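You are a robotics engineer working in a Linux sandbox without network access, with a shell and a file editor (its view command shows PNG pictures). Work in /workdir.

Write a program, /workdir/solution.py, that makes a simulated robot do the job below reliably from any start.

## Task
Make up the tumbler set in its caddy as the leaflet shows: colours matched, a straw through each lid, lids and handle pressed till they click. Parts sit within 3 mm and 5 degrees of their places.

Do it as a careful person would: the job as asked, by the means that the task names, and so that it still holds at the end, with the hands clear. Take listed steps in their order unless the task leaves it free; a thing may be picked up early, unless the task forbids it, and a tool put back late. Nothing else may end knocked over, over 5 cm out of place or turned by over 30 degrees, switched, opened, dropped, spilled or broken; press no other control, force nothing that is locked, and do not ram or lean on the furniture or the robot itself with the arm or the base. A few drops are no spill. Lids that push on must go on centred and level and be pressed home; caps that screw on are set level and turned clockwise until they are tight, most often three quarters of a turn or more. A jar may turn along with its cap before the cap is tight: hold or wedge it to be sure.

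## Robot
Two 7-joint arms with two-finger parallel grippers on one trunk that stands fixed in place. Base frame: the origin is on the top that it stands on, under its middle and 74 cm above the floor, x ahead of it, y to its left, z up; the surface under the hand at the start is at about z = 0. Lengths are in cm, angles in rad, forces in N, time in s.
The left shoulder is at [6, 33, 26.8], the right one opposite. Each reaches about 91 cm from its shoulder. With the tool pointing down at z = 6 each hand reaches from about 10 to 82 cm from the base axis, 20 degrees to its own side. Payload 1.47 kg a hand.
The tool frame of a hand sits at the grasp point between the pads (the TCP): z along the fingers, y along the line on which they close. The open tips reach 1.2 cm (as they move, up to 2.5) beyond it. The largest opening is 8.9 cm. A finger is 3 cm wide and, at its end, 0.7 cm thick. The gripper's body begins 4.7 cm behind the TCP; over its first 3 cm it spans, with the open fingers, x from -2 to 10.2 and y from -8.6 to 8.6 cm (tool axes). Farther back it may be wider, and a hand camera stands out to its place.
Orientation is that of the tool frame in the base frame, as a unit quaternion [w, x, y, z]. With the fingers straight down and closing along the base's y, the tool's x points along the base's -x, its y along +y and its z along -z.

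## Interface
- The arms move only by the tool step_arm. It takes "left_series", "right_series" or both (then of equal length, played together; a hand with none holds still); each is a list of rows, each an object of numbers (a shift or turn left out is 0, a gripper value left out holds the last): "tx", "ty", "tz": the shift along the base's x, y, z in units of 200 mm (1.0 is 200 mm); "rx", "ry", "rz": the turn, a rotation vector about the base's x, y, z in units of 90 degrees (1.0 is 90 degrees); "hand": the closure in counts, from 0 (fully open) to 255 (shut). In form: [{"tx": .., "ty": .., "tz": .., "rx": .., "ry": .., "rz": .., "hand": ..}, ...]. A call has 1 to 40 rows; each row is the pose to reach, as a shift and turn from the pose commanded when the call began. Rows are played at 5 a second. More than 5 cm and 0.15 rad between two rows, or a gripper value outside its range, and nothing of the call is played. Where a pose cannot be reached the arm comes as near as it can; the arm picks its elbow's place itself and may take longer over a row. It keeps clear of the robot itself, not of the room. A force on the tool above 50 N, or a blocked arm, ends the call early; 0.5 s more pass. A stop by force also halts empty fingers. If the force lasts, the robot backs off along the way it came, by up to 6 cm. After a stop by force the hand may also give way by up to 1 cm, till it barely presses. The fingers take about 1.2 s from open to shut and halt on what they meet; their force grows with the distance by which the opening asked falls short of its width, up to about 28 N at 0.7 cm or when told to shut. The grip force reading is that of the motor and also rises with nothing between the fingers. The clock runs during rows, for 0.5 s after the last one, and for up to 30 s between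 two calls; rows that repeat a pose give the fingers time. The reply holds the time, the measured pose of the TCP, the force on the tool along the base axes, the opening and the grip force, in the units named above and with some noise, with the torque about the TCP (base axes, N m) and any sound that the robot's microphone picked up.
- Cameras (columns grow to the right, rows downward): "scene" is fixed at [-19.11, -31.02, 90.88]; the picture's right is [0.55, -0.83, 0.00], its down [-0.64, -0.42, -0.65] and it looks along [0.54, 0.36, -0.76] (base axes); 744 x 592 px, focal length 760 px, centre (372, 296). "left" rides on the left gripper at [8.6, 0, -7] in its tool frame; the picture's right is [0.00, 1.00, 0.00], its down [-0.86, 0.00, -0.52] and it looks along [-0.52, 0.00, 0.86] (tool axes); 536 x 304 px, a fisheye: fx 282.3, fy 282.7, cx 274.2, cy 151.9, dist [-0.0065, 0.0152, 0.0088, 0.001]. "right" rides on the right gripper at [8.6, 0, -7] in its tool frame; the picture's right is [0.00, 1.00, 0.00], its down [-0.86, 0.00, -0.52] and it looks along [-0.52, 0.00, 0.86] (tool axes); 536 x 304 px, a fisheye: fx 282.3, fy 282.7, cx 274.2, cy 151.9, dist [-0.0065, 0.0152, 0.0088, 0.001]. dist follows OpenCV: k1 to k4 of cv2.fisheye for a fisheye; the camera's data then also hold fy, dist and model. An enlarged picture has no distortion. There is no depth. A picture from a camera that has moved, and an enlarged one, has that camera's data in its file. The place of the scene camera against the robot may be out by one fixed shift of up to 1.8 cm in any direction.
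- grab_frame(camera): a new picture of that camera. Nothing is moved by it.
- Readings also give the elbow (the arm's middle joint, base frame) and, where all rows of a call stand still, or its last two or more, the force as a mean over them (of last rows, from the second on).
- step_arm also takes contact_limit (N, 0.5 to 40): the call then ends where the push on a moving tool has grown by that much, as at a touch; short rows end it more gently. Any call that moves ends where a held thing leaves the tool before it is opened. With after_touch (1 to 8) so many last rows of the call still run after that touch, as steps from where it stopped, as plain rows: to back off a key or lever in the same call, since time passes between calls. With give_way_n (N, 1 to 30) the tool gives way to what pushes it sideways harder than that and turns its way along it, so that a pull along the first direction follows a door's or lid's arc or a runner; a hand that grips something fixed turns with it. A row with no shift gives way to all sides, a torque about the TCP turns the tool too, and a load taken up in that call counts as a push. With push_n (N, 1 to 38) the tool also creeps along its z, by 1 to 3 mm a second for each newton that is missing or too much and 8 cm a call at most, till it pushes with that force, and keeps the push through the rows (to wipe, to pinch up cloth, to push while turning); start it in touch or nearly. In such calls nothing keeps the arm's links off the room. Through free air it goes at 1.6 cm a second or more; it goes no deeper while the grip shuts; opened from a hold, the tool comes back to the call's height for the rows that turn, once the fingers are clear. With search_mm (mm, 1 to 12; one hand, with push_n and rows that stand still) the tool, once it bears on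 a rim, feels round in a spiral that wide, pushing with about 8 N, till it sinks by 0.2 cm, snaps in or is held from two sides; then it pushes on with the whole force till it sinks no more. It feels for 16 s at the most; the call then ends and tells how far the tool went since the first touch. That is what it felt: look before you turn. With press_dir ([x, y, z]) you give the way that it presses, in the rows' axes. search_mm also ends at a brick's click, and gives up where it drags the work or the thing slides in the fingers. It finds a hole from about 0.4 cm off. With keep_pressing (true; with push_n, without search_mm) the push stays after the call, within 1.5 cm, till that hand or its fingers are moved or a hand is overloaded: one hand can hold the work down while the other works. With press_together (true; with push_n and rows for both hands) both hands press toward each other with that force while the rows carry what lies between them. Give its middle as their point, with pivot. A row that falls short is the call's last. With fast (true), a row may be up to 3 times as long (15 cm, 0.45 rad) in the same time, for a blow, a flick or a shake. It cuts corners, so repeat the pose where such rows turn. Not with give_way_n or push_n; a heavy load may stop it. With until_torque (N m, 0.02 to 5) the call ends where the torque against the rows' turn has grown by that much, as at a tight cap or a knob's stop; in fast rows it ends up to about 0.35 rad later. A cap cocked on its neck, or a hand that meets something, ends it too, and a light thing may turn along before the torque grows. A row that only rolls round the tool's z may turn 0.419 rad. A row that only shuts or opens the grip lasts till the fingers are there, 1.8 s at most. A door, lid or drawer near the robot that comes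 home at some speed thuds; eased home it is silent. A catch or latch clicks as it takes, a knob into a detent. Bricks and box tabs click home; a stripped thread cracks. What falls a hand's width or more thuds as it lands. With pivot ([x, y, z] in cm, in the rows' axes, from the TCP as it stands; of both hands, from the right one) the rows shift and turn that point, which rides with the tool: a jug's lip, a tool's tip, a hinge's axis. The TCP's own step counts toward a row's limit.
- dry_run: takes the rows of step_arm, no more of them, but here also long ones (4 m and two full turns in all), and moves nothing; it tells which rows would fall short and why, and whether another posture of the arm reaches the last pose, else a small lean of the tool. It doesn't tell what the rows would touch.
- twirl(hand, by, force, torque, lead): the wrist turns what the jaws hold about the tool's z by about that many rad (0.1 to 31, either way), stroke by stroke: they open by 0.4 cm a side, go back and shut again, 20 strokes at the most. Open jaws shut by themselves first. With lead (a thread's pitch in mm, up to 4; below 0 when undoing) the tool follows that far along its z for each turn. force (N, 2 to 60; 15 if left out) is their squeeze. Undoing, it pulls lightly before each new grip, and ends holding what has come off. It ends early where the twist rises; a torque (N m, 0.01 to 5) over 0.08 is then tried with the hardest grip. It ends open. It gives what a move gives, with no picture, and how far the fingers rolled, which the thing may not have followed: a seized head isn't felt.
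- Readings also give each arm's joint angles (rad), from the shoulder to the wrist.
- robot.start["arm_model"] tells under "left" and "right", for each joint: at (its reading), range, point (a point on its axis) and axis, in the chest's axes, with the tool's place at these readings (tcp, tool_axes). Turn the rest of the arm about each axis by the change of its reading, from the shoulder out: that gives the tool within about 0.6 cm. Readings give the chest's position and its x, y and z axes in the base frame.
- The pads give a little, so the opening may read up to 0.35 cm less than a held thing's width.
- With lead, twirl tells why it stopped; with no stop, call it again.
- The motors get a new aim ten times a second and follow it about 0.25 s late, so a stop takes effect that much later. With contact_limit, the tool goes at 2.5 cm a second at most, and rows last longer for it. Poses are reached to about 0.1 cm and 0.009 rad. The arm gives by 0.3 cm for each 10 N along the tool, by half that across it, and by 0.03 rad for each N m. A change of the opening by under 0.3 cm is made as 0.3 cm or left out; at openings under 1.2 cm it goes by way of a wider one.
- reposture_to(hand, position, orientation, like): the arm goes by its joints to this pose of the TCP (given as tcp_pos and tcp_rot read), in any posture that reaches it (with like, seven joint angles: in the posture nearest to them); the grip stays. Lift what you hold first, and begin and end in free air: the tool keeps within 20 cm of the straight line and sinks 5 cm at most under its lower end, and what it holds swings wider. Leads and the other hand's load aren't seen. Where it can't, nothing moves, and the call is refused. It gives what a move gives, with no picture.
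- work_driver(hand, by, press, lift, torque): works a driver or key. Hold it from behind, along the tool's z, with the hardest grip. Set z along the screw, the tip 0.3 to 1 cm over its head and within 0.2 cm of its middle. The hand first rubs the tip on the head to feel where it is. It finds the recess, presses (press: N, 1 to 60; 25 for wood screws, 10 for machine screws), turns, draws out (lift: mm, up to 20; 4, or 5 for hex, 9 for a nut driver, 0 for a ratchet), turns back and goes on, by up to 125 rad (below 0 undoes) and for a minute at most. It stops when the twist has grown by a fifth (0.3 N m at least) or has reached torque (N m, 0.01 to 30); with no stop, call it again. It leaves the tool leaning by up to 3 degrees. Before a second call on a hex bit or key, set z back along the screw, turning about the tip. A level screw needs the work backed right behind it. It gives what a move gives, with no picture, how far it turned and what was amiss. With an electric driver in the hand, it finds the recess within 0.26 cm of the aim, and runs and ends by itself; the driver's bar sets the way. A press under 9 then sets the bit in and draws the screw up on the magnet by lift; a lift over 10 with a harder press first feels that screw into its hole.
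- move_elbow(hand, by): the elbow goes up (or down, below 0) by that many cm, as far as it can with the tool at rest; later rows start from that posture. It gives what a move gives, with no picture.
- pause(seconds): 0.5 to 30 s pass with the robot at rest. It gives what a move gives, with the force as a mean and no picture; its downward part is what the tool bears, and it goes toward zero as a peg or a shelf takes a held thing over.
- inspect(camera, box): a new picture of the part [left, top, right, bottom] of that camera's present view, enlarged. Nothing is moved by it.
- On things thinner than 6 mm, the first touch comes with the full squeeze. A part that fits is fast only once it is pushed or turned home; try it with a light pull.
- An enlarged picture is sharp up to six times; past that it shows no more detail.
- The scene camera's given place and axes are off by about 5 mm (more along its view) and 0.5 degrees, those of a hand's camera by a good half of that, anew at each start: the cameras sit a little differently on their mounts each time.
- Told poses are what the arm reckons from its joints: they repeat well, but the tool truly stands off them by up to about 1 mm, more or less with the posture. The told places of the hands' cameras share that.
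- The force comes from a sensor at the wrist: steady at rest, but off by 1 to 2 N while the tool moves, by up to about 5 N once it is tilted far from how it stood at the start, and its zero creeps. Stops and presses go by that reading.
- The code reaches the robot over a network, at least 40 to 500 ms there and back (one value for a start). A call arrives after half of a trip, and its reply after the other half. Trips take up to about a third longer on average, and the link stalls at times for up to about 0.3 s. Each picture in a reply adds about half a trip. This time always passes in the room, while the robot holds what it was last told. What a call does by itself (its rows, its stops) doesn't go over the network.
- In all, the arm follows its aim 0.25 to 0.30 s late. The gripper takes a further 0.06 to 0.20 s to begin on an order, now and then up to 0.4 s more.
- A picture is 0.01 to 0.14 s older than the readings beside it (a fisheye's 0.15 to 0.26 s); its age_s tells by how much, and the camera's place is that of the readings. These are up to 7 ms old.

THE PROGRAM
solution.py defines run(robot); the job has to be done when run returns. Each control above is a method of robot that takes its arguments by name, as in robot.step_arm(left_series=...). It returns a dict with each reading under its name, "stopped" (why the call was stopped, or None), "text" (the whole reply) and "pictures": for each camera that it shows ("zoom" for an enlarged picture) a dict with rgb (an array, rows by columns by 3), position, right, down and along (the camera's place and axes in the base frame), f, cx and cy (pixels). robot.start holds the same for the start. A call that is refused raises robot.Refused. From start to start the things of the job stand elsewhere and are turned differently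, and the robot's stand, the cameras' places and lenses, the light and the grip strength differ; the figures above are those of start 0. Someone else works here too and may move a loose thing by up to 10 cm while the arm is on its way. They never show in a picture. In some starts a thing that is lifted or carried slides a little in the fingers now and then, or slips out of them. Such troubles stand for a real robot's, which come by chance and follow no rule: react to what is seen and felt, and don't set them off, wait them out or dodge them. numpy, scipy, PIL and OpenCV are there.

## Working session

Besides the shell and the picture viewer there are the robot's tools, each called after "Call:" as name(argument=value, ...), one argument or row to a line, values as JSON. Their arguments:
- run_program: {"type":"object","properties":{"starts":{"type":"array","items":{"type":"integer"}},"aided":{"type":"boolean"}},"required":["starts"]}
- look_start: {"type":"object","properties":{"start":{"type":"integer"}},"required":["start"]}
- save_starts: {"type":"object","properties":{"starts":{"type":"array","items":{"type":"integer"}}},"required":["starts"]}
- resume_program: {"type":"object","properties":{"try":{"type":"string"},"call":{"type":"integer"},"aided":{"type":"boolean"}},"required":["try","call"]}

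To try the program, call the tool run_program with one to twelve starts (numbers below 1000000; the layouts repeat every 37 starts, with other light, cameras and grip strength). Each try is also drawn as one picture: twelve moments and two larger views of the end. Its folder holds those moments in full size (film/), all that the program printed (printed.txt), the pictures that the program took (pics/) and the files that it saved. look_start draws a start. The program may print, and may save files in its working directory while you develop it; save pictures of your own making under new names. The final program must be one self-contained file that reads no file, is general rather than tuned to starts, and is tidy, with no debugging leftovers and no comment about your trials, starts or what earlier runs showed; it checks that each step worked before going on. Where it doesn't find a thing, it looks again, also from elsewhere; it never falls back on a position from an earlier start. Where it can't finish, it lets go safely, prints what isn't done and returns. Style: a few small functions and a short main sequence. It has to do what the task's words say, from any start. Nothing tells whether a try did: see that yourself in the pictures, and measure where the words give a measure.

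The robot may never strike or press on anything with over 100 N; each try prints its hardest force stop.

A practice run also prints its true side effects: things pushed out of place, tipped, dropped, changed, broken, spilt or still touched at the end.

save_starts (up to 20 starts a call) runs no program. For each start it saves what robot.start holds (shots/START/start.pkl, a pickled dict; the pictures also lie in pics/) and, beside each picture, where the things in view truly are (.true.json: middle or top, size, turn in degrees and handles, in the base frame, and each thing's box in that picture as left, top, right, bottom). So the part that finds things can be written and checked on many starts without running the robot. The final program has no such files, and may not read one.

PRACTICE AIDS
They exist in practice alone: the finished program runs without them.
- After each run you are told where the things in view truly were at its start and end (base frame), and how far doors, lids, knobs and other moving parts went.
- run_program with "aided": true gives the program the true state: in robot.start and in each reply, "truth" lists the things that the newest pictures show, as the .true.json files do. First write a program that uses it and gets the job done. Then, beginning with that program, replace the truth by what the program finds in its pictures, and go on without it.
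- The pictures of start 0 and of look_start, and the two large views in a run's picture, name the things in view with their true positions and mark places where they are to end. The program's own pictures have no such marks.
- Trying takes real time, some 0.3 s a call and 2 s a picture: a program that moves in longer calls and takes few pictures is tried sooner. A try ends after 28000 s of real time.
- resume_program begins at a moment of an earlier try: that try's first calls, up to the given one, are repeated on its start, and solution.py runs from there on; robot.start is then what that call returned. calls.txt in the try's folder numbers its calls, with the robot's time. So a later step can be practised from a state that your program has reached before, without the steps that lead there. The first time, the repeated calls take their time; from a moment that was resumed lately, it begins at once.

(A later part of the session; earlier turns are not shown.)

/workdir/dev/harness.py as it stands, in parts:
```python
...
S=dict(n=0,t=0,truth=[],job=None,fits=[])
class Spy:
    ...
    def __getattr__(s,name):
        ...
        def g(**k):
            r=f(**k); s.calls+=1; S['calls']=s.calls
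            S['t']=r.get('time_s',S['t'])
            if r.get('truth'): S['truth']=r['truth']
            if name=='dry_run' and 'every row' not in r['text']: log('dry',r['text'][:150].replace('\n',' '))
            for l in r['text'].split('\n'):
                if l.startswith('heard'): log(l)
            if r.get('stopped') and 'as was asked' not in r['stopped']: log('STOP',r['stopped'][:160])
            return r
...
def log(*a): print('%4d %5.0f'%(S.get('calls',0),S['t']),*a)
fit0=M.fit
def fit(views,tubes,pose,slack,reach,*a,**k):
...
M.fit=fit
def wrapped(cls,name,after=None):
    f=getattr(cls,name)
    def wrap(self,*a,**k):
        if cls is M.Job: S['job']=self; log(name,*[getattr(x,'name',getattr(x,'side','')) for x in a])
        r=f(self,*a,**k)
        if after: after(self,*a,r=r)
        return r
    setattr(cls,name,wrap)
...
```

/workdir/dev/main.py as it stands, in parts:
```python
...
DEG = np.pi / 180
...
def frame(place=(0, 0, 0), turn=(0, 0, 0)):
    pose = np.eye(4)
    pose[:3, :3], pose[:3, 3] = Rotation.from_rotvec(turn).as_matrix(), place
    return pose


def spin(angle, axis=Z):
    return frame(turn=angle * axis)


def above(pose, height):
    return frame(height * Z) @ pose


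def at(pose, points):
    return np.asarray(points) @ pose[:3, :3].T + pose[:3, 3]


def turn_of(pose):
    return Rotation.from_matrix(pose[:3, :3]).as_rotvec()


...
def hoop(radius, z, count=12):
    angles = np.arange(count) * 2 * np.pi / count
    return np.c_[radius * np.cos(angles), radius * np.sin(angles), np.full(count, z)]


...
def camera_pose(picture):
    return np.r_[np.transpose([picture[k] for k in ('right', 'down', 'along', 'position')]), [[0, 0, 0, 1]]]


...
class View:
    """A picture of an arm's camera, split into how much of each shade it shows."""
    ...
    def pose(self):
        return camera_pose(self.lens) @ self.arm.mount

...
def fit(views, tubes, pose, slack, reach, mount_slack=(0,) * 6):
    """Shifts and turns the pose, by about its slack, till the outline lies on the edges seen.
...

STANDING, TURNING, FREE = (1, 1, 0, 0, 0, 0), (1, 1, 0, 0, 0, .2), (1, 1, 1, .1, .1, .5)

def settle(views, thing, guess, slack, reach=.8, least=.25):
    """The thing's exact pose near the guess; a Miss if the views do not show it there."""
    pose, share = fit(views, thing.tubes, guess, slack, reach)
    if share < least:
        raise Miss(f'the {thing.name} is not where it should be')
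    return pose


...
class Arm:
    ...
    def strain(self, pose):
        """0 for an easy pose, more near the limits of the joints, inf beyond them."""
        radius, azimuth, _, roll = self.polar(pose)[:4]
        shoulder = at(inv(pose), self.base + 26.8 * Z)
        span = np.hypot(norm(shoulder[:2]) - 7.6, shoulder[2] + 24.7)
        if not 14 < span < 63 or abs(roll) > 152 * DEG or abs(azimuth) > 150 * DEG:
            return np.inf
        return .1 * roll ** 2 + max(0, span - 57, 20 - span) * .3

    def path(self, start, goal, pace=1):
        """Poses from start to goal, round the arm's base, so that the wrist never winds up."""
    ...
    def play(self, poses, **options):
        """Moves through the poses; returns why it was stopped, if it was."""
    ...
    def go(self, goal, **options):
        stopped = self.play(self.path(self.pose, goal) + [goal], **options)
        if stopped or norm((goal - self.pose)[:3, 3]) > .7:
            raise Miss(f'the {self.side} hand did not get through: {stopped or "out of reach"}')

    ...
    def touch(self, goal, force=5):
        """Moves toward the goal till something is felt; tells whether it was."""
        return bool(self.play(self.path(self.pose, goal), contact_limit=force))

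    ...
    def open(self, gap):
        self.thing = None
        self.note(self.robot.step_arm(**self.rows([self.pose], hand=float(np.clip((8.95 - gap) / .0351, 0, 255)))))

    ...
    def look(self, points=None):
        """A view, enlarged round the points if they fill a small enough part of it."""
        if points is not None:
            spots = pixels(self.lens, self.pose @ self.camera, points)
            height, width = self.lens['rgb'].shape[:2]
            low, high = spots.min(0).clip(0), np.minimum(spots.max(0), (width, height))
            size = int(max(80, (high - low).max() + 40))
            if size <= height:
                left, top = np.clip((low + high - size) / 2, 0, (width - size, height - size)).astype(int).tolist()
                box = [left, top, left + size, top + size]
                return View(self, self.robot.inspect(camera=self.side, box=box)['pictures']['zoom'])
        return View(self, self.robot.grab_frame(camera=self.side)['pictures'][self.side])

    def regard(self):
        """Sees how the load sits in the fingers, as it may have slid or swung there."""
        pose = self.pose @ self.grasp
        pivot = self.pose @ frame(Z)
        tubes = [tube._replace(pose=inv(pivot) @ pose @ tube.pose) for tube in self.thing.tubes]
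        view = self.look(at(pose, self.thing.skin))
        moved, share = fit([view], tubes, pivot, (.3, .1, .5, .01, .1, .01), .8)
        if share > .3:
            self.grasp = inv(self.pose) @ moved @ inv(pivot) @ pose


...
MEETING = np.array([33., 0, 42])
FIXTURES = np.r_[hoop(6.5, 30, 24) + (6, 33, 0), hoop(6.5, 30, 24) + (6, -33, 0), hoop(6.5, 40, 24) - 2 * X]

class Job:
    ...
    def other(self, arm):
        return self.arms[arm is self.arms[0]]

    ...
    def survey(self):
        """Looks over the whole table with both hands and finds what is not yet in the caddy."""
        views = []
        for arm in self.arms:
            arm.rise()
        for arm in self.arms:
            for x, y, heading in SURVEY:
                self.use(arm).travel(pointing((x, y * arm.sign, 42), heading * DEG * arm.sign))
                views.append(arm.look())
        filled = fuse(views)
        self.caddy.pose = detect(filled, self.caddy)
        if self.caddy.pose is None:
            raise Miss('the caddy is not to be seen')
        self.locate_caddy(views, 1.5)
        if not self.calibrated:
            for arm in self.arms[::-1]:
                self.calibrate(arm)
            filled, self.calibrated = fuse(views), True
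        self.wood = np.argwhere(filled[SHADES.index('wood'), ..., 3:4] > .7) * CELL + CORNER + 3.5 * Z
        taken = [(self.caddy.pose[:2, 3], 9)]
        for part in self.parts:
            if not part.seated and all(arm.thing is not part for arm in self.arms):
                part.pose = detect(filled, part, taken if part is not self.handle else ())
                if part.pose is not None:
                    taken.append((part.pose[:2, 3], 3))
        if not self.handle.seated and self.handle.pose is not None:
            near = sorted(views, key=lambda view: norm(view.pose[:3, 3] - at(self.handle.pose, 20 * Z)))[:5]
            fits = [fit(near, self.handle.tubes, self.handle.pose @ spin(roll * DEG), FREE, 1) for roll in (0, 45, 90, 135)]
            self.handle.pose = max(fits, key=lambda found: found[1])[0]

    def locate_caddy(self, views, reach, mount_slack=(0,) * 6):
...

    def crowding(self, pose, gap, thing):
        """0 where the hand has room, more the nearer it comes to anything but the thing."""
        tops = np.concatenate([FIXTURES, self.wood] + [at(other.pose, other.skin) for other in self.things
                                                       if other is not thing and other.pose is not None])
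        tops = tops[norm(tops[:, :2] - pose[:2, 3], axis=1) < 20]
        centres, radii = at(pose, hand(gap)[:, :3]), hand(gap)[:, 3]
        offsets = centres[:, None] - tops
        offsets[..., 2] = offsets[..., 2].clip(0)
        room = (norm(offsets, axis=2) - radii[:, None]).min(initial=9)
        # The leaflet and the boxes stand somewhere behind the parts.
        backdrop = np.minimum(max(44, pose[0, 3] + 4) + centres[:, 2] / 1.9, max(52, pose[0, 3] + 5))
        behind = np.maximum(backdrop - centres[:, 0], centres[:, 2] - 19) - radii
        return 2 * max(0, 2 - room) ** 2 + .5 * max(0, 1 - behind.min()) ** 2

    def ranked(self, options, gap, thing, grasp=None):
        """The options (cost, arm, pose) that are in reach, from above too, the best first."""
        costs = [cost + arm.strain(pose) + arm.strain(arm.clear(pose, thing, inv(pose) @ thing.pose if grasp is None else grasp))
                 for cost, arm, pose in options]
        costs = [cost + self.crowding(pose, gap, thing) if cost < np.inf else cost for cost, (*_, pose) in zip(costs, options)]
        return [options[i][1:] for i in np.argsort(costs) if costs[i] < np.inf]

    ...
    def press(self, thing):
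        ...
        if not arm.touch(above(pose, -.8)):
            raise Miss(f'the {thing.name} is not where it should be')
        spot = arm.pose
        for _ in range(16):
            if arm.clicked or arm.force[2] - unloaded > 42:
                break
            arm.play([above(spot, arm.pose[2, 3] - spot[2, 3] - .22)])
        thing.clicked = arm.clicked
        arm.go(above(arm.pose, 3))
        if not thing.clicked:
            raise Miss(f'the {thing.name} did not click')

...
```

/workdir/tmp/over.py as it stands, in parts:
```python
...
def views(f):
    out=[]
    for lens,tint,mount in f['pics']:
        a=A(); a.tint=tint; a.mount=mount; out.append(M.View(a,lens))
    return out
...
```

Call:
run_program(
  starts=[13],
  aided=true,
)

```text
start 13: the program ran to its end; ended at 809 s after 428 calls; force stops 0; side effects: none; picture: runs/011_start13/film.png
truly, at the start (base frame, cm): tumbler caddy middle [32.9, 11.3, 2.0], turned -3.0 degrees; straw tumbler middle [44.3, 26.8, 6.3], turned 114.0 degrees; steel straw middle [32.9, -12.5, 9.4], turned -87.0 degrees; straw tumbler middle [44.3, 35.5, 6.3], turned 96.0 degrees; steel straw middle [33.2, -17.5, 9.4], turned -87.0 degrees; straw tumbler middle [33.2, 45.5, 6.3], turned -25.0 degrees; steel straw middle [33.5, -22.4, 9.4], turned -87.0 degrees; straw lid middle [43.9, -10.7, 1.1], turned -66.0 degrees; straw lid middle [25.6, 30.0, 1.1], turned -100.0 degrees; straw lid middle [13.2, 17.8, 1.1], turned 68.0 degrees; caddy handle middle [14.2, -7.1, 0.8], turned -13.0 degrees; straw block middle [33.4, -20.0, 2.3], turned -87.0 degrees; tumbler leaflet middle [63.4, 2.4, 13.3], turned -89.0 degrees; tumbler box middle [60.9, 42.3, 9.5], turned -90.0 degrees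; tumbler box middle [70.0, 42.3, 9.5], turned -93.0 degrees
truly, at the end (base frame, cm): tumbler caddy middle [33.0, 11.1, 2.0], turned -3.0 degrees; straw tumbler middle [27.8, 8.5, 6.9], turned 110.0 degrees; steel straw middle [27.8, 8.5, 10.0], turned -89.0 degrees; straw tumbler middle [33.4, 16.9, 6.9], turned 123.0 degrees; steel straw middle [53.4, -19.3, 0.4], turned -1.0 degrees; straw tumbler middle [37.8, 7.9, 6.9], turned -89.0 degrees; steel straw middle [33.4, 16.9, 10.0], turned -60.0 degrees; straw lid middle [27.8, 8.5, 13.2], turned -55.0 degrees; straw lid middle [33.4, 16.9, 13.2], turned -133.0 degrees; straw lid middle [37.8, 7.9, 13.2], turned 95.0 degrees; caddy handle middle [14.2, -7.1, 0.8], turned -13.0 degrees
Trouble: the left hand did not get through: out of reach
Trouble: the left hand did not get through: out of reach
Trouble: the blue straw did not go into its place
 424   801 heard: thud
 424   801 STOP stopped in row 11 (right hand): the held thing left the tool; the commanded pose is now the measured one
Trouble: the blue straw slipped out of the fingers
Not done: blue straw, handle
real 703 s
```

```bash
cd /workdir; grep -v 'survey q' runs/011_start13/log.txt | tail -n +22 | cut -c1-190; python tmp/over.py runs/011_start13
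```

```text
  86   175     seize left None [44.37 26.82 10.99] roll -51 tilt [0.1  0.06 0.  ] gap 4.91 F [ 0.2 -0.4  0.3]
  89   178   fit#14 regard q0.75 shift [-0.01 -0.1  -0.06] turn [-0.1  -0.15  0.  ] -> [44.4  26.94 29.9 ]
  89   178 place left
  92   181   fit#15 place q0.81 shift [-0.06  0.12  0.  ] turn [0. 0. 0.] -> [27.79  8.55  0.  ]
  93   181   fit#16 regard q0.76 shift [-0.01 -0.06  0.  ] turn [-0.    0.03  0.  ] -> [26.29 11.5  29.74]
  96   193     touch left True [27.71  8.44 11.6 ] roll -15 tilt [0.26 0.02 0.  ] gap 4.91 F [-0.5  0.5  0.8]
  99   196   fit#17 place q0.81 shift [0.06 0.03 0.  ] turn [0. 0. 0.] -> [27.74  8.5   0.6 ]
  99   196 pick blue tumbler
 105   208   fit#18 pick q0.89 shift [0.17 0.06 0.  ] turn [0. 0. 0.] -> [33.17 45.56  0.  ]
 107   215     seize left None [33.13 45.61 11.04] roll 5 tilt [-0.08  0.14 -0.  ] gap 4.91 F [-0.6 -0.7  2.8]
 110   218   fit#19 regard q0.77 shift [ 0.04 -0.09 -0.04] turn [-0.16 -0.24  0.  ] -> [33.14 45.59 29.89]
 110   218 place left
 113   222   fit#20 place q0.83 shift [0.12 0.04 0.  ] turn [0. 0. 0.] -> [37.83  8.02  0.  ]
 114   222   fit#21 regard q0.80 shift [-0.08 -0.06 -0.03] turn [-0.06  0.01 -0.  ] -> [35.07  9.93 29.84]
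 117   234     touch left True [37.76  7.87 11.64] roll 5 tilt [0.19 0.18 0.  ] gap 4.91 F [-0.5  0.   0.6]
 120   237   fit#22 place q0.79 shift [ 0.07 -0.04  0.  ] turn [0. 0. 0.] -> [37.87  7.96  0.6 ]
 120   237 pick pink lid
 130   267   fit#23 pick q0.98 shift [ 0.15 -0.15  0.  ] turn [0. 0. 0.] -> [25.65 29.85  0.  ]
 132   274     seize right None [25.68 29.86  2.78] roll 3 tilt [ -0.14 -14.85   0.  ] gap 5.88 F [-0.5  0.1  0.1]
 135   278   fit#24 regard q0.91 shift [ 0.13  0.07 -0.14] turn [-0.   -0.32 -0.01] -> [25.79 30.18 29.2 ]
 135   278 place right
 138   280   fit#25 place q0.79 shift [-0.18 -0.19  0.  ] turn [0. 0. 0.] -> [33.38 16.84  0.6 ]
 139   280   fit#26 regard q0.92 shift [ 0.14  0.07 -0.02] turn [-0.03 -0.21 -0.02] -> [26.78 11.16 29.1 ]
 142   291     touch right True [33.15 16.8  14.97] roll -19 tilt [ -0.01 -15.65  -0.  ] gap 5.88 F [0.2 0.4 1. ]
 145   294   fit#27 place q0.68 shift [-0.18  0.09  0.  ] turn [0. 0. 0.] -> [33.28 16.67 12.1 ]
 145   294 press pink lid
 152   311   fit#28 press q0.89 shift [0.25 0.03 0.  ] turn [0. 0. 0.] -> [33.27 16.92 12.1 ]
 155   320     touch left True [33.3  16.89 16.22] roll -33 tilt [ 0.1   0.06 -0.  ] gap 2.56 F [-0.2  0.1  1.7]
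 160   325 heard: snap
Trouble: the left hand did not get through: out of reach
 163   329 survey
 190   386   fit#29 locate_caddy q0.24 shift [ 0.05 -0.    0.  ] turn [ 0.    0.   -0.33] -> [33.01 11.05  0.  ]
 190   386     gl:(44.0,-11.0) bl:(13.0,18.0) ps:(33.5,-22.5) gs:(33.5,-17.5) bs:(33.0,-12.5) hh:(16.8,4.0 ax[-0.22 -0.98 -0.  ])
 190   386 press pink lid
 190   386 pick green lid
 196   408   fit#34 pick q0.96 shift [0.08 0.2  0.  ] turn [0. 0. 0.] -> [ 44.08 -10.8    0.  ]
 198   415     seize right None [ 44.22 -10.83   2.36] roll 30 tilt [ 0.1  -0.06 -0.  ] gap 5.84 F [-0.3 -0.3  0.4]
 201   419   fit#35 regard q0.94 shift [ 0.    0.13 -0.  ] turn [-0.04 -0.99 -0.  ] -> [ 44.11 -10.88  28.97]
 201   419 place right
 204   421   fit#36 place q0.73 shift [-0.05  0.17  0.  ] turn [0. 0. 0.] -> [27.94  8.32  0.6 ]
 205   421   fit#37 regard q0.95 shift [-0.03  0.03 -0.03] turn [ 0.   -0.01 -0.  ] -> [26.39  3.67 29.01]
 208   432     touch right True [27.82  8.48 14.6 ] roll 9 tilt [ 0.29 -0.77 -0.  ] gap 5.84 F [-0.3 -0.2  0.4]
 211   435   fit#38 place q0.74 shift [0.12 0.   0.  ] turn [0. 0. 0.] -> [27.84  8.27 12.1 ]
 211   435 press green lid
 218   450   fit#39 press q0.84 shift [-0.11 -0.24  0.  ] turn [0. 0. 0.] -> [27.82  8.53 12.1 ]
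 221   460     touch left True [27.83  8.54 16.26] roll 0 tilt [-0.16 -0.2   0.  ] gap 2.56 F [-0.5 -0.4  1.1]
 226   465 heard: snap
Trouble: the left hand did not get through: out of reach
 229   469 survey
 256   526   fit#40 locate_caddy q0.24 shift [ 0.06 -0.01  0.  ] turn [ 0.    0.   -0.11] -> [33.01 11.06  0.  ]
 256   526     bl:(13.0,18.0) ps:(33.5,-22.5) gs:(33.0,-12.5) bs:(33.5,-17.5) hh:(16.8,4.0 ax[-0.22 -0.97 -0.  ])
 256   526 press green lid
 256   526 pick blue lid
 257   526 dry right hand would fall short: row 7, 8, 9 (row 7: the arm would meet the other arm; short by 2.1 cm and 0.052 rad; no clear posture reaches the last po
 258   526 dry right hand would fall short: row 7, 8, 9 (row 7: the arm would meet the other arm; short by 2.6 cm and 0.07 rad; no clear posture reaches the last pos
 259   526 dry right hand would fall short: row 7, 8, 9 (row 7: the arm would meet the other arm; short by 2.6 cm and 0.052 rad; no clear posture reaches the last po
 260   526 dry right hand would fall short: row 7, 8, 9 (row 7: the arm would meet the other arm; short by 1.2 cm and 0.017 rad; no clear posture reaches the last po
 261   526 dry right hand would fall short: row 7, 8, 9, 10, 11 (row 7: joint 3, 7 at its end (1 is at the shoulder); short by 4.2 cm and 2.234 rad; no clear posture
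 262   526 dry right hand would fall short: row 7, 8, 9 (row 7: the arm would meet the other arm; short by 2.3 cm and 0.052 rad; no clear posture reaches the last po
 263   526 dry right hand would fall short: row 7, 8, 9 (row 7: the arm would meet the other arm; short by 0.3 cm and 0.0 rad; no clear posture reaches the last pose
 264   526 dry right hand would fall short: row 7, 8, 9 (row 7: the arm would meet the other arm; short by 2.0 cm and 0.035 rad; no clear posture reaches the last po
 265   526 dry right hand would fall short: row 7, 8, 9, 10, 11, 12 (row 7: joint 3, 7 at its end (1 is at the shoulder); short by 3.5 cm and 2.269 rad; no clear pos
 266   526 dry right hand would fall short: row 8, 9 (row 8: the arm would meet the other arm; short by 10.1 cm and 0.0 rad; no clear posture reaches the last pose f
 267   526 dry right hand would fall short: row 7, 8, 9 (row 7: the arm would meet the other arm; short by 2.1 cm and 0.052 rad; another posture of the arm reaches t
 268   526 dry right hand would fall short: row 7, 8, 9 (row 7: the arm would meet the other arm; short by 2.6 cm and 0.07 rad; another posture of the arm reaches th
 269   526 dry right hand would fall short: row 7, 8, 9 (row 7: the arm would meet the other arm; short by 2.6 cm and 0.052 rad; another posture of the arm reaches t
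 270   526 dry right hand would fall short: row 7, 8, 9 (row 7: the arm would meet the robot's body; short by 5.8 cm and 2.321 rad; another posture of the arm reache
 271   526 dry right hand would fall short: row 8, 9 (row 8: the arm would meet the other arm; short by 10.1 cm and 0.0 rad; no clear posture reaches the last pose f
 272   526 dry right hand would fall short: row 7, 8, 9 (row 7: the arm would meet the other arm; short by 2.3 cm and 0.052 rad; another posture of the arm reaches t
 273   526 dry right hand would fall short: row 7, 8, 9 (row 7: the arm would meet the other arm; short by 2.0 cm and 0.035 rad; another posture of the arm reaches t
 274   526 dry right hand would fall short: row 7, 8, 9, 10, 11 (row 7: joint 7 at its end (1 is at the shoulder); short by 4.4 cm and 2.391 rad; another posture of 
 275   526 dry right hand would fall short: row 7, 8, 9, 10, 11, 12 (row 7: joint 3, 7 at its end (1 is at the shoulder); short by 3.3 cm and 2.077 rad; no clear pos
 276   526 dry right hand would fall short: row 7, 8, 9 (row 7: the arm would meet the other arm; short by 1.4 cm and 0.017 rad; another posture of the arm reaches t
 277   526 dry right hand would fall short: row 8, 9, 10, 11, 12 (row 8: joint 7 at its end (1 is at the shoulder); short by 2.2 cm and 1.309 rad; another posture of
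 278   526 dry right hand would fall short: row 8, 9 (row 8: the arm would meet the other arm; short by 10.1 cm and 0.0 rad; no clear posture reaches the last pose f
 279   526 dry right hand would fall short: row 7, 8, 9 (row 7: the arm would meet the other arm; short by 2.3 cm and 0.052 rad; another posture of the arm reaches t
 280   526 dry right hand would fall short: row 7, 8, 9, 10, 11, 12, 13 (row 7: joint 3, 7 at its end (1 is at the shoulder); short by 2.7 cm and 1.955 rad; no clear
 281   526 dry right hand would fall short: row 7, 8, 9 (row 7: the arm would meet the other arm; short by 2.6 cm and 0.07 rad; no clear posture reaches the last pos
 282   526 dry right hand would fall short: row 7, 8, 9, 10, 11, 12, 13 (row 7: joint 3, 7 at its end (1 is at the shoulder); short by 2.9 cm and 2.112 rad; no clear
 283   526 dry right hand would fall short: row 7, 8, 9 (row 7: the arm would meet the other arm; short by 0.3 cm and 0.0 rad; another posture of the arm reaches the
 284   526 dry right hand would fall short: row 7, 8, 9, 10, 11, 12 (row 7: joint 3, 7 at its end (1 is at the shoulder); short by 3.4 cm and 2.217 rad; another post
 285   526 dry right hand would fall short: row 7, 8, 9, 10, 11 (row 7: joint 7 at its end (1 is at the shoulder); short by 4.5 cm and 2.461 rad; no clear posture re
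 286   526 dry right hand would fall short: row 7, 8, 9, 10, 11, 12, 13 (row 7: joint 3, 7 at its end (1 is at the shoulder); short by 3.0 cm and 2.234 rad; another 
 287   526 dry right hand would fall short: row 8, 9, 10, 11, 12 (row 8: the arm would meet the robot's body; short by 2.4 cm and 1.484 rad; no clear posture reaches
 288   526 dry right hand would fall short: row 8, 9, 10 (row 8: the arm would meet the robot's body; short by 4.9 cm and 2.234 rad; another posture of the arm reach
 289   526 dry right hand would fall short: row 8, 9, 10 (row 8: the arm would meet the robot's body; short by 4.4 cm and 2.007 rad; another posture of the arm reach
 290   526 dry right hand would fall short: row 7, 8, 9 (row 7: the arm would meet the other arm; short by 2.1 cm and 0.052 rad; another posture of the arm reaches t
 291   526 dry right hand would fall short: row 8, 9, 10, 11 (row 8: joint 7 at its end (1 is at the shoulder); short by 3.4 cm and 1.798 rad; another posture of the
 292   526 dry right hand would fall short: row 7, 8, 9 (row 7: the arm would meet the other arm; short by 0.6 cm and 0.0 rad; no clear posture reaches the last pose
 293   526 dry right hand would fall short: row 8, 9, 10, 11 (row 8: joint 7 at its end (1 is at the shoulder); short by 3.0 cm and 1.588 rad; another posture of the
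 294   526 dry right hand would fall short: row 7, 8, 9 (row 7: the arm would meet the other arm; short by 2.0 cm and 0.035 rad; no clear posture reaches the last po
 295   526 dry right hand would fall short: row 8, 9, 10, 11 (row 8: the arm would meet the robot's body; short by 3.2 cm and 1.676 rad; another posture of the arm r
 296   526 dry right hand would fall short: row 8, 9 (row 8: the arm would meet the other arm; short by 3.6 cm and 0.0 rad; another posture of the arm reaches the la
 297   526 dry right hand would fall short: row 7, 8, 9 (row 7: the arm would meet the other arm; short by 2.6 cm and 0.052 rad; another posture of the arm reaches t
 298   526 dry right hand would fall short: row 7, 8, 9, 10, 11, 12, 13 (row 7: joint 3, 7 at its end (1 is at the shoulder); short by 2.9 cm and 2.147 rad; another 
 299   526 dry right hand would fall short: row 8, 9, 10, 11, 12 (row 8: joint 7 at its end (1 is at the shoulder); short by 2.5 cm and 1.518 rad; another posture of
 300   526 dry right hand would fall short: row 8, 9, 10, 11, 12 (row 8: joint 7 at its end (1 is at the shoulder); short by 2.2 cm and 1.326 rad; another posture of
 301   526 dry right hand would fall short: row 8, 9 (row 8: the arm would meet the other arm; short by 4.4 cm and 0.0 rad; another posture of the arm reaches the la
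 302   526 dry right hand would fall short: row 7, 8, 9, 10, 11, 12, 13, 14 (row 7: joint 3, 7 at its end (1 is at the shoulder); short by 2.8 cm and 2.199 rad; anot
 303   526 dry right hand would fall short: row 7, 8, 9, 10, 11, 12, 13 (row 7: joint 3, 7 at its end (1 is at the shoulder); short by 2.8 cm and 2.077 rad; another 
 310   563   fit#45 pick q0.98 shift [ 0.29 -0.21  0.  ] turn [0. 0. 0.] -> [13.29 17.79  0.  ]
 312   570     seize left None [13.3  17.78  2.62] roll 4 tilt [-0.46 15.01 -0.  ] gap 5.84 F [0.  0.3 0.4]
 315   574   fit#46 regard q0.94 shift [ 0.01 -0.08  0.03] turn [ 0.03 -1.77 -0.02] -> [13.23 18.08 29.05]
 315   574 place left
 318   577   fit#47 place q0.92 shift [-0.02  0.02  0.  ] turn [ 0.  0. -0.] -> [37.86  7.92  0.6 ]
 319   577   fit#48 regard q0.97 shift [-0.02 -0.03 -0.  ] turn [-0.01 -0.14 -0.  ] -> [36.89  8.75 29.01]
 322   588 heard: snap
 322   588     touch left True [37.84  7.85 14.74] roll 5 tilt [-0.45 13.17  0.  ] gap 5.84 F [-0.2  0.4 -1.5]
 325   590   fit#49 place q0.90 shift [0.06 0.01 0.  ] turn [ 0.  0. -0.] -> [37.91  7.9  12.1 ]
 325   590 press blue lid
 325   590 pick pink straw
 333   608   fit#50 pick q0.67 shift [ 0.09 -0.12  0.  ] turn [0. 0. 0.] -> [ 33.59 -22.62   0.6 ]
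 335   614     seize right None [ 33.55 -22.66  17.11] roll 40 tilt [0.33 0.34 0.  ] gap 0.81 F [-0.5 -0.1 -0.2]
 338   618   fit#51 regard q0.82 shift [-0.04  0.11  0.06] turn [ 0.23 -0.63  0.  ] -> [ 33.67 -22.7   35.48]
 338   618 place right
 341   621   fit#52 place q0.98 shift [-0.12 -0.2   0.  ] turn [0. 0. 0.] -> [33.52 16.72 12.1 ]
 342   621   fit#53 regard q0.87 shift [-0.1   0.02 -0.08] turn [ 0.04 -0.09  0.  ] -> [33.22 12.84 35.54]
 345   633     touch right True [33.4  16.85 17.67] roll 26 tilt [-0.07 -0.41 -0.  ] gap 0.81 F [-0.6 -0.5  0.7]
 348   636   fit#54 place q0.51 shift [0.1  0.02 0.  ] turn [0. 0. 0.] -> [33.5  16.82  1.25]
 348   636 pick green straw
 357   659   fit#55 pick q0.74 shift [0.   0.05 0.  ] turn [0. 0. 0.] -> [ 33.   -12.45   0.6 ]
 359   666     seize left None [ 32.97 -12.45  17.13] roll -1 tilt [ 0.14  0.21 -0.  ] gap 0.81 F [-0.2  0.2  0.1]
 362   669   fit#56 regard q0.94 shift [-0.08 -0.1   0.05] turn [ 0.07 -0.12 -0.  ] -> [ 33.05 -12.34  35.47]
 362   669 place left
 365   672   fit#57 place q0.98 shift [-0.03  0.03  0.  ] turn [0. 0. 0.] -> [27.88  8.43 12.1 ]
 366   672   fit#58 regard q0.86 shift [-0.1  -0.02  0.05] turn [-0.09  0.46  0.  ] -> [26.02 12.08 35.5 ]
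 369   684     touch left True [27.93  8.19 17.74] roll -15 tilt [ 0.15  0.63 -0.  ] gap 0.81 F [-0.4  0.   0.3]
 372   687   fit#59 place q0.49 shift [-0.03 -0.05  0.  ] turn [0. 0. 0.] -> [27.88  8.48  1.25]
 372   687 pick blue straw
 379   702   fit#60 pick q0.70 shift [-0.14 -0.1   0.  ] turn [0. 0. 0.] -> [ 33.36 -17.6    0.6 ]
 381   708     seize right None [ 33.35 -17.65  17.15] roll 1 tilt [ 0.22 -0.06 -0.  ] gap 0.81 F [-0.8  0.4  0.2]
 384   711   fit#61 regard q0.81 shift [-0.08  0.09 -0.03] turn [0.11 0.   0.  ] -> [ 33.35 -17.69  35.6 ]
 384   711 place right
 387   715   fit#62 place q0.98 shift [ 0.11 -0.13  0.  ] turn [ 0.  0. -0.] -> [37.93  7.72 12.1 ]
 388   715   fit#63 regard q0.66 shift [-0.11  0.05 -0.05] turn [-0.14 -4.96 -0.01] -> [35.86  4.52 35.59]
 391   721     touch right True [37.84  7.84 30.08] roll 5 tilt [ 0.28 -4.98  0.  ] gap 0.81 F [-0.2 -0.3  0.8]
Trouble: the blue straw did not go into its place
 392   723 survey
 422   792   fit#64 locate_caddy q0.20 shift [ 0.03 -0.01  0.  ] turn [ 0.    0.   -3.33] -> [33.01 11.03  0.  ]
 422   792     bs:None hh:(16.8,3.9 ax[-0.22 -0.97 -0.02])
 422   792 place right
 424   801 heard: thud
 424   801 STOP stopped in row 11 (right hand): the held thing left the tool; the commanded pose is now the measured one
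Trouble: the blue straw slipped out of the fingers
Not done: blue straw, handle
```

View /workdir/tmp/a.png

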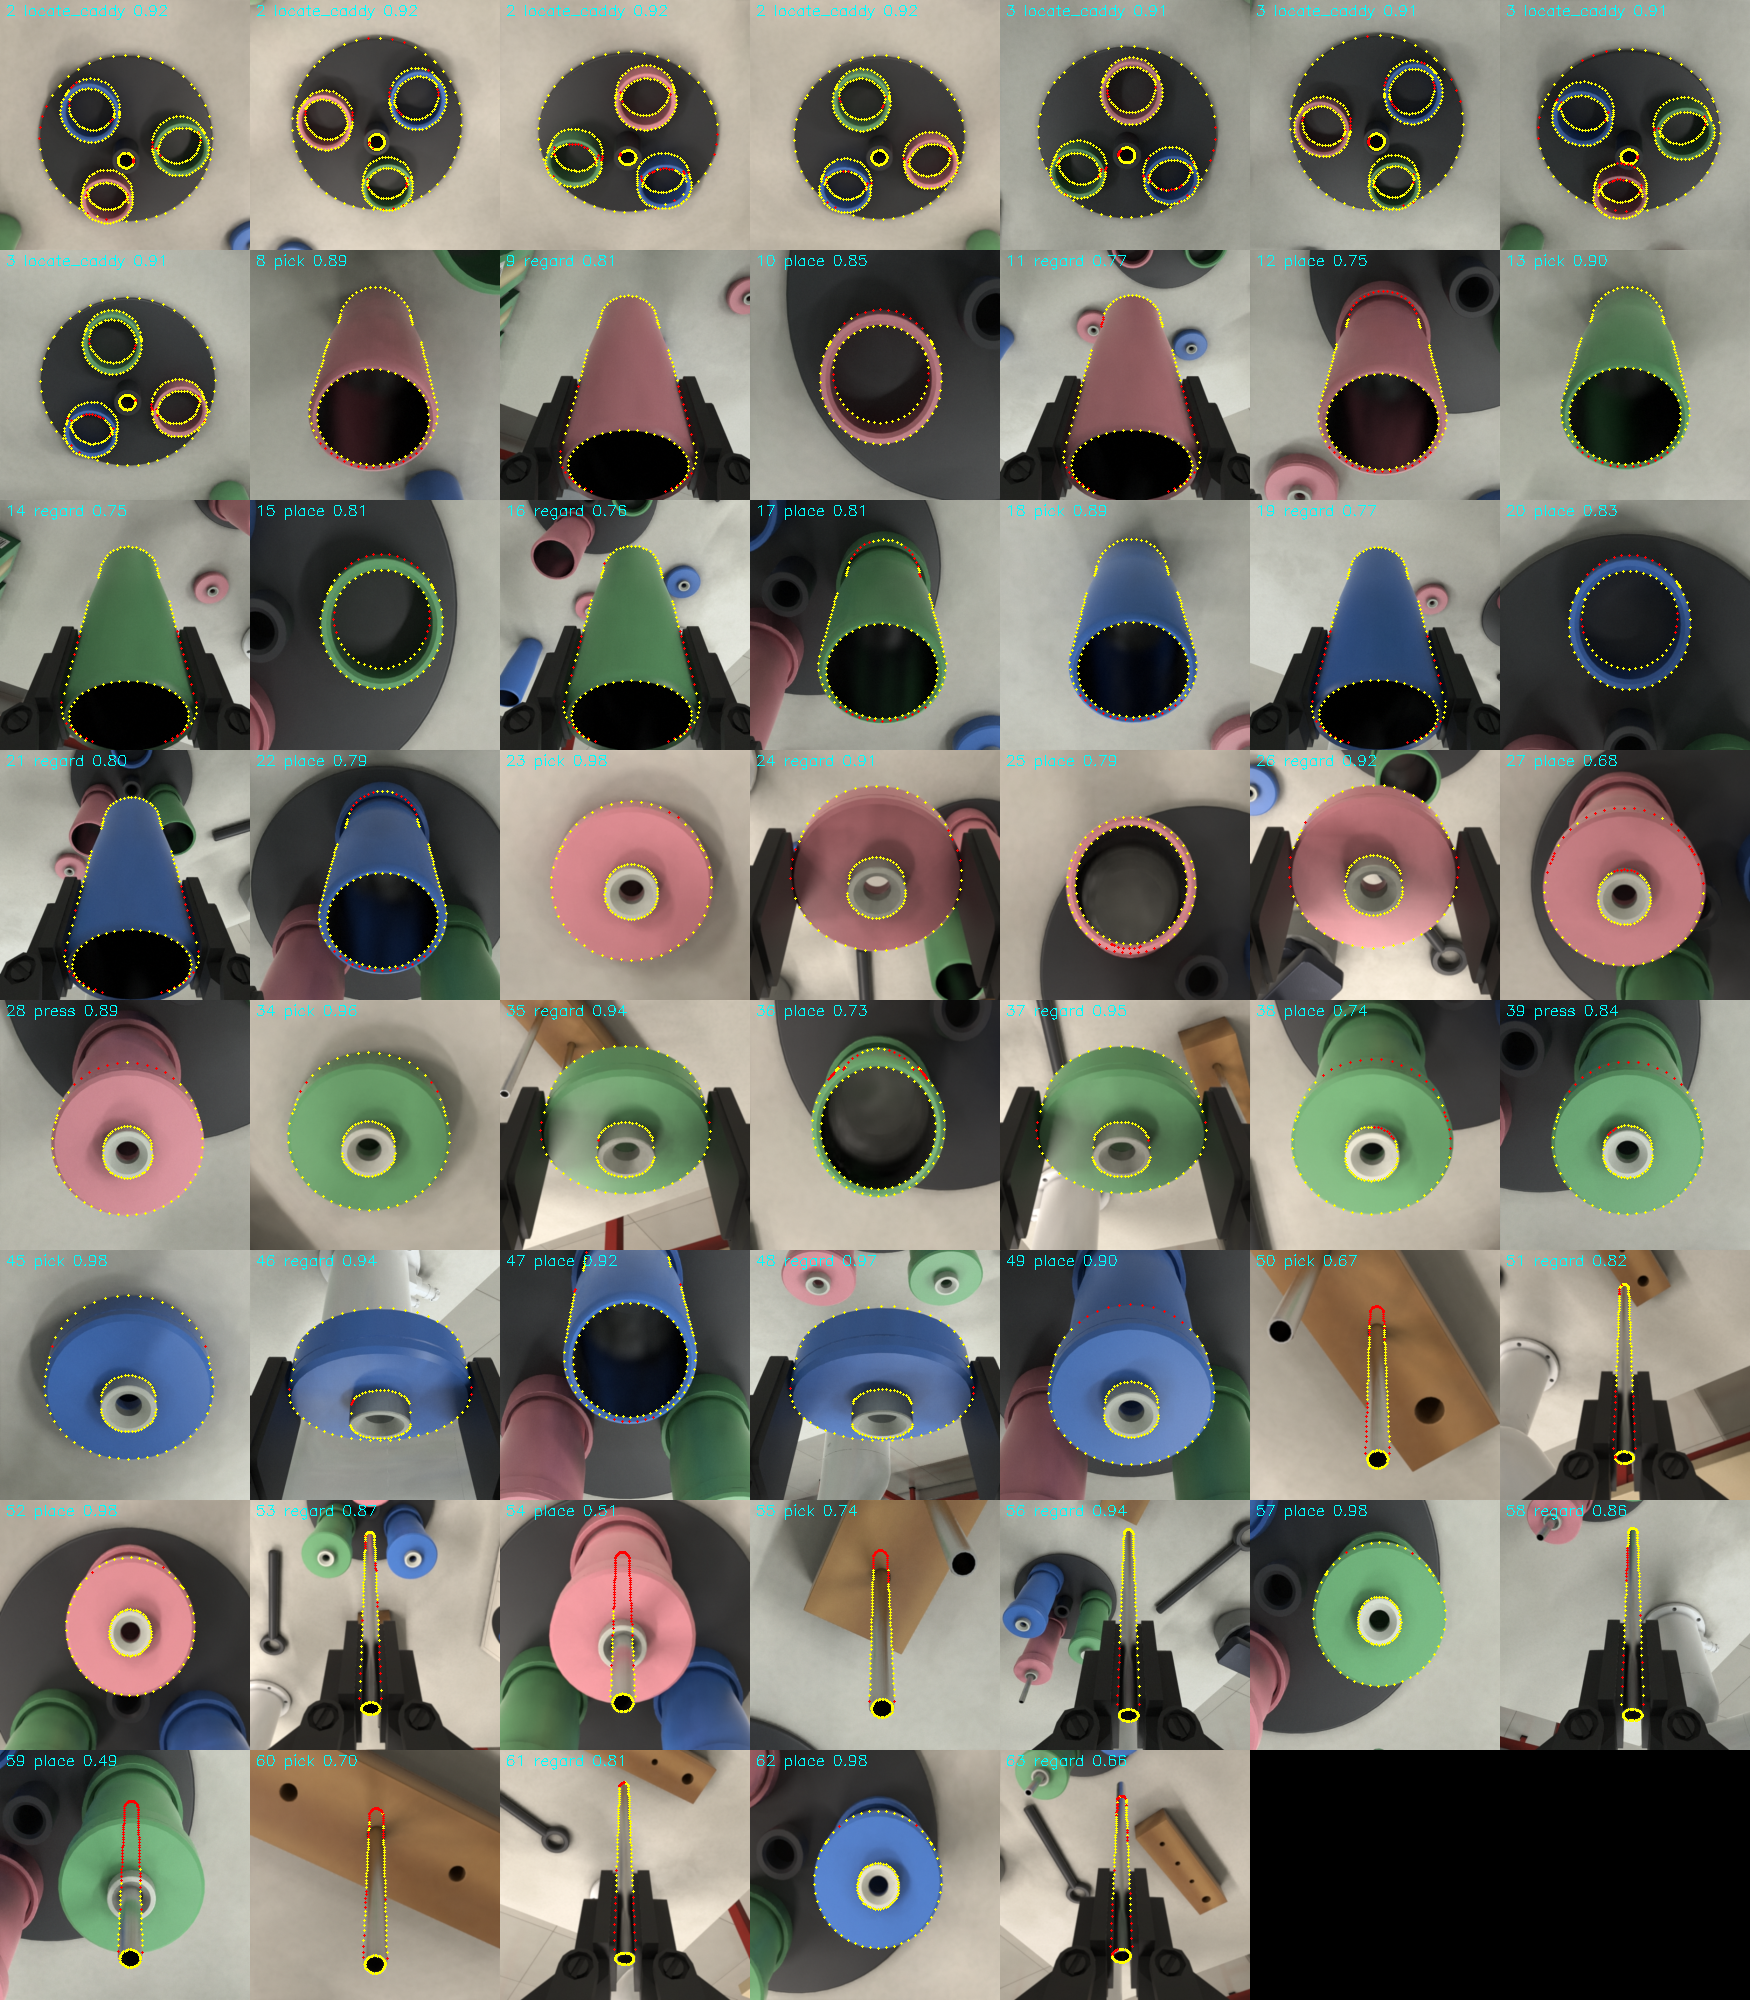

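```bash
cd /workdir; python - <<'E'
s=open('dev/main.py').read()
def rep(a,b):
    global s
    assert a in s, a
    s=s.replace(a,b)
rep('''    pose, share = fit(views, thing.tubes, guess, slack, reach)
''','''    pose, share = best_fit(views, thing.tubes, [guess], slack, (.3, reach))
''')
rep('''STANDING, TURNING''','''def best_fit(views, tubes, guesses, slack, reaches):
    """The fit that agrees best, of those from each guess; earlier ones win a near tie."""
    fits = [fit(views, tubes, guess, slack, reach) for guess, reach in product(guesses, reaches)]
    return next(found for found in fits if found[1] > max(share for _, share in fits) - .03)


STANDING, TURNING''')
rep('''            fits = [fit(near, self.handle.tubes, self.handle.pose @ spin(roll * DEG), FREE, 1) for roll in (0, 45, 90, 135)]
            self.handle.pose = max(fits, key=lambda found: found[1])[0]
''','''            rolled = [self.handle.pose @ spin(roll * DEG) for roll in (0, 45, 90, 135)]
            self.handle.pose = best_fit(near, self.handle.tubes, rolled, FREE, [1])[0]
''')
rep('''        pose = self.pose @ self.grasp
        pivot = self.pose @ frame(Z)
        tubes = [tube._replace(pose=inv(pivot) @ pose @ tube.pose) for tube in self.thing.tubes]
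        view = self.look(at(pose, self.thing.skin))
        moved, share = fit([view], tubes, pivot, (.3, .1, .5, .01, .1, .01), .8)
        if share > .3:
            self.grasp = inv(self.pose) @ moved @ inv(pivot) @ pose
''','''        view = self.look(at(self.pose @ self.grasp, self.thing.skin))
        tubes = [tube._replace(pose=frame(-Z) @ self.grasp @ tube.pose) for tube in self.thing.tubes]
        pads = [self.pose @ frame(Z + slid * Z, swung * DEG * Y) for slid in (0, .7) for swung in (0, -4, 4)]
        pads, share = best_fit([view], tubes, pads, (.3, .1, .5, .01, .05, .01), (.3, .8))
        if share > .3:
            self.grasp = inv(self.pose) @ pads @ frame(-Z) @ self.grasp
''')
rep('''        if points is not None:
            spots''','''        picture = None
        if points is not None:
            spots''')
rep('''                return View(self, self.robot.inspect(camera=self.side, box=box)['pictures']['zoom'])
        return View(self, self.robot.grab_frame(camera=self.side)['pictures'][self.side])
''','''                picture = self.robot.inspect(camera=self.side, box=box)['pictures']['zoom']
        picture = picture or self.robot.grab_frame(camera=self.side)['pictures'][self.side]
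        self.pose = camera_pose(picture) @ inv(self.camera)
        return View(self, picture)
''')
rep("return bool(self.play(self.path(self.pose, goal), contact_limit=force))","return bool(self.play(self.path(self.pose, goal, pace=.07), contact_limit=force))")
rep("        arm.go(above(arm.pose, 3))\n","        arm.play([above(spot, 3)])\n")
rep("""FIXTURES = np.r_[hoop(6.5, 30, 24) + (6, 33, 0), hoop(6.5, 30, 24) + (6, -33, 0), hoop(6.5, 40, 24) - 2 * X]""",
"""MAST = hoop(6.5, 40, 24) - 2 * X""")
rep("def crowding(self, pose, gap, thing):","def crowding(self, arm, pose, gap, thing):")
rep("""        tops = np.concatenate([FIXTURES, self.wood] + [at(other.pose, other.skin) for other in self.things
                                                       if other is not thing and other.pose is not None])""",
"""        tops = [MAST, self.wood, hoop(6, 30, 24) + arm.base, hoop(14, 70, 48) + self.other(arm).base]
        tops = np.concatenate(tops + [at(other.pose, other.skin) for other in self.things
                                      if other is not thing and other.pose is not None])""")
rep("""[cost + self.crowding(pose, gap, thing) if cost < np.inf else cost for cost, (*_, pose) in zip(costs, options)]""",
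"""[cost + self.crowding(arm, pose, gap, thing) if cost < np.inf else cost for cost, (_, arm, pose) in zip(costs, options)]""")
rep("return .1 * roll ** 2 + max(0, span - 57, 20 - span) * .3","return .1 * roll ** 2 + max(0, span - 55, 18 - span) * .3")
open('dev/main.py','w').write(s)
s=open('dev/harness.py').read()
a=s.index('fit0=M.fit'); b=s.index('def wrapped')
s=s[:a]+'''import inspect
depth=[0]
def logged(name):
    f0=getattr(M,name)
    def f(views,tubes,pose,slack,reach,*a,**k):
        depth[0]+=1
        try: P,q=f0(views,tubes,pose,slack,reach,*a,**k)
        finally: depth[0]-=1
        if depth[0]: return P,q
        who=[f.function for f in inspect.stack()[1:4] if f.function not in('settle','<listcomp>','wrap')][0]
        first=pose[0] if isinstance(pose,list) else pose
        d=M.inv(first)@P; S['n']+=1
        log('  fit#%d %s q%.2f d%s t%s -> %s'%(S['n'],who,q,d[:3,3],(M.turn_of(d)/M.DEG).round(1),P[:3,3]))
        S['fits'].append(dict(n=S['n'],who=who,pics=[(v.lens,v.arm.tint,v.arm.mount) for v in views[:5]],tubes=[tuple(t) for t in tubes],pose=pose,slack=slack,reach=reach,out=P,q=q))
        return P,q
    setattr(M,name,f)
logged('fit'); logged('best_fit')
ONLY=[]
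attempt0=M.Job.attempt
def attempt(job,step,*things,**k):
    if ONLY and things and not any(o in things[0].name for o in ONLY): return True
    return attempt0(job,step,*things,**k)
M.Job.attempt=attempt
'''+s[b:]
s=s.replace("r['text'][:150]","r['text'][:110]")
open('dev/harness.py','w').write(s)
E
cat > solution.py <<'E'
import sys
sys.path.insert(0,'/workdir/dev')
from harness import run, ONLY
ONLY+=['handle']
E
```

```text
(no output)
```

Call:
run_program(
  starts=[0,1],
  aided=true,
)

```text
start 0: the program ran to its end; ended at 278 s after 133 calls; force stops 0; side effects: ts handle is still touched; picture: runs/012_start0/film.png
truly, at the start (base frame, cm): tumbler caddy middle [18.9, 14.2, 2.0], turned -85.0 degrees; straw tumbler middle [42.3, 51.8, 6.3], turned 105.0 degrees; steel straw middle [23.0, -12.5, 9.4], turned -67.0 degrees; straw tumbler middle [24.8, 39.6, 6.3], turned -164.0 degrees; steel straw middle [24.9, -17.1, 9.4], turned -67.0 degrees; straw tumbler middle [28.3, 30.7, 6.3], turned -179.0 degrees; steel straw middle [26.8, -21.7, 9.4], turned -67.0 degrees; straw lid middle [35.9, 2.7, 1.1], turned 173.0 degrees; straw lid middle [50.9, 39.4, 1.1], turned -123.0 degrees; straw lid middle [36.7, 21.3, 1.1], turned 57.0 degrees; caddy handle middle [39.2, -22.0, 0.8], turned -176.0 degrees; tumbler leaflet middle [61.4, 10.7, 13.3], turned -96.0 degrees; straw block middle [25.8, -19.4, 2.3], turned -67.0 degrees; tumbler box middle [60.9, 42.3, 9.5], turned -90.0 degrees
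truly, at the end (base frame, cm): tumbler caddy middle [18.9, 14.2, 2.0], turned -85.0 degrees; straw tumbler middle [42.3, 51.8, 6.3], turned 105.0 degrees; steel straw middle [23.0, -12.5, 9.4], turned -67.0 degrees; straw tumbler middle [24.8, 39.6, 6.3], turned -164.0 degrees; steel straw middle [24.9, -17.1, 9.4], turned -67.0 degrees; straw tumbler middle [28.3, 30.7, 6.3], turned -179.0 degrees; steel straw middle [26.8, -21.7, 9.4], turned -67.0 degrees; straw lid middle [35.9, 2.7, 1.1], turned 173.0 degrees; straw lid middle [50.9, 39.4, 1.1], turned -123.0 degrees; straw lid middle [36.7, 21.3, 1.1], turned 57.0 degrees; caddy handle middle [14.0, 62.0, 31.5], turned -105.0 degrees
Trouble: the handle did not go into its place
Trouble: the handle did not go into its place
Not done: pink tumbler, green tumbler, blue tumbler, pink lid, green lid, blue lid, pink straw, green straw, blue straw, handle
real 338 s

start 1: the program ran to its end; ended at 300 s after 129 calls; force stops 0; side effects: ts handle on the floor; picture: runs/012_start1/film.png
truly, at the start (base frame, cm): tumbler caddy middle [34.5, 8.1, 2.0], turned -99.0 degrees; straw tumbler middle [32.8, 27.7, 6.3], turned -180.0 degrees; steel straw middle [26.2, -11.6, 9.4], turned -85.0 degrees; straw tumbler middle [42.4, 48.9, 6.3], turned 159.0 degrees; steel straw middle [26.7, -16.6, 9.4], turned -85.0 degrees; straw tumbler middle [42.3, 28.5, 6.3], turned 102.0 degrees; steel straw middle [27.1, -21.6, 9.4], turned -85.0 degrees; straw lid middle [42.2, -9.3, 1.1], turned -10.0 degrees; straw lid middle [21.2, 36.5, 1.1], turned 26.0 degrees; straw lid middle [15.0, 18.5, 1.1], turned 83.0 degrees; caddy handle middle [33.8, -26.3, 4.3], turned 149.0 degrees; straw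 block middle [26.9, -19.1, 2.3], turned -85.0 degrees; tumbler leaflet middle [60.4, 10.8, 13.3], turned -85.0 degrees
truly, at the end (base frame, cm): tumbler caddy middle [34.5, 8.1, 2.0], turned -99.0 degrees; straw tumbler middle [32.8, 27.7, 6.3], turned -180.0 degrees; steel straw middle [26.2, -11.6, 9.4], turned -85.0 degrees; straw tumbler middle [42.4, 48.9, 6.3], turned 159.0 degrees; steel straw middle [26.7, -16.6, 9.4], turned -85.0 degrees; straw tumbler middle [42.3, 28.5, 6.3], turned 102.0 degrees; steel straw middle [27.1, -21.6, 9.4], turned -85.0 degrees; straw lid middle [42.2, -9.3, 1.1], turned -10.0 degrees; straw lid middle [21.2, 36.5, 1.1], turned 26.0 degrees; straw lid middle [15.0, 18.5, 1.1], turned 83.0 degrees; caddy handle middle [20.9, 98.8, -37.8], turned -116.0 degrees
Trouble: the handle did not go into its place
Trouble: the handle did not go into its place
 129   300 heard: thud
 129   300 STOP stopped in row 5 (left hand): the held thing left the tool; the commanded pose is now the measured one
Traceback (most recent call last):
  File "/workdir/dev/harness.py", line 67, in run
    try: M.run(Spy(robot))
         ~~~~~^^^^^^^^^^^^
  File "/workdir/dev/main.py", line 772, in run
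    arm.park()
    ~~~~~~~~^^
  File "/workdir/dev/main.py", line 437, in park
    self.travel(pointing((14, 62 * self.sign, 40), 75 * DEG * self.sign))
    ~~~~~~~~~~~^^^^^^^^^^^^^^^^^^^^^^^^^^^^^^^^^^^^^^^^^^^^^^^^^^^^^^^^^^
  File "/workdir/dev/main.py", line 434, in travel
    self.go(self.clear(goal))
    ~~~~~~~^^^^^^^^^^^^^^^^^^
  File "/workdir/dev/main.py", line 411, in go
    stopped = self.play(self.path(self.pose, goal) + [goal], **options)
  File "/workdir/dev/main.py", line 406, in play
    raise Miss(f'the {name} slipped out of the fingers')
main.Miss: the handle slipped out of the fingers
real 322 s
```

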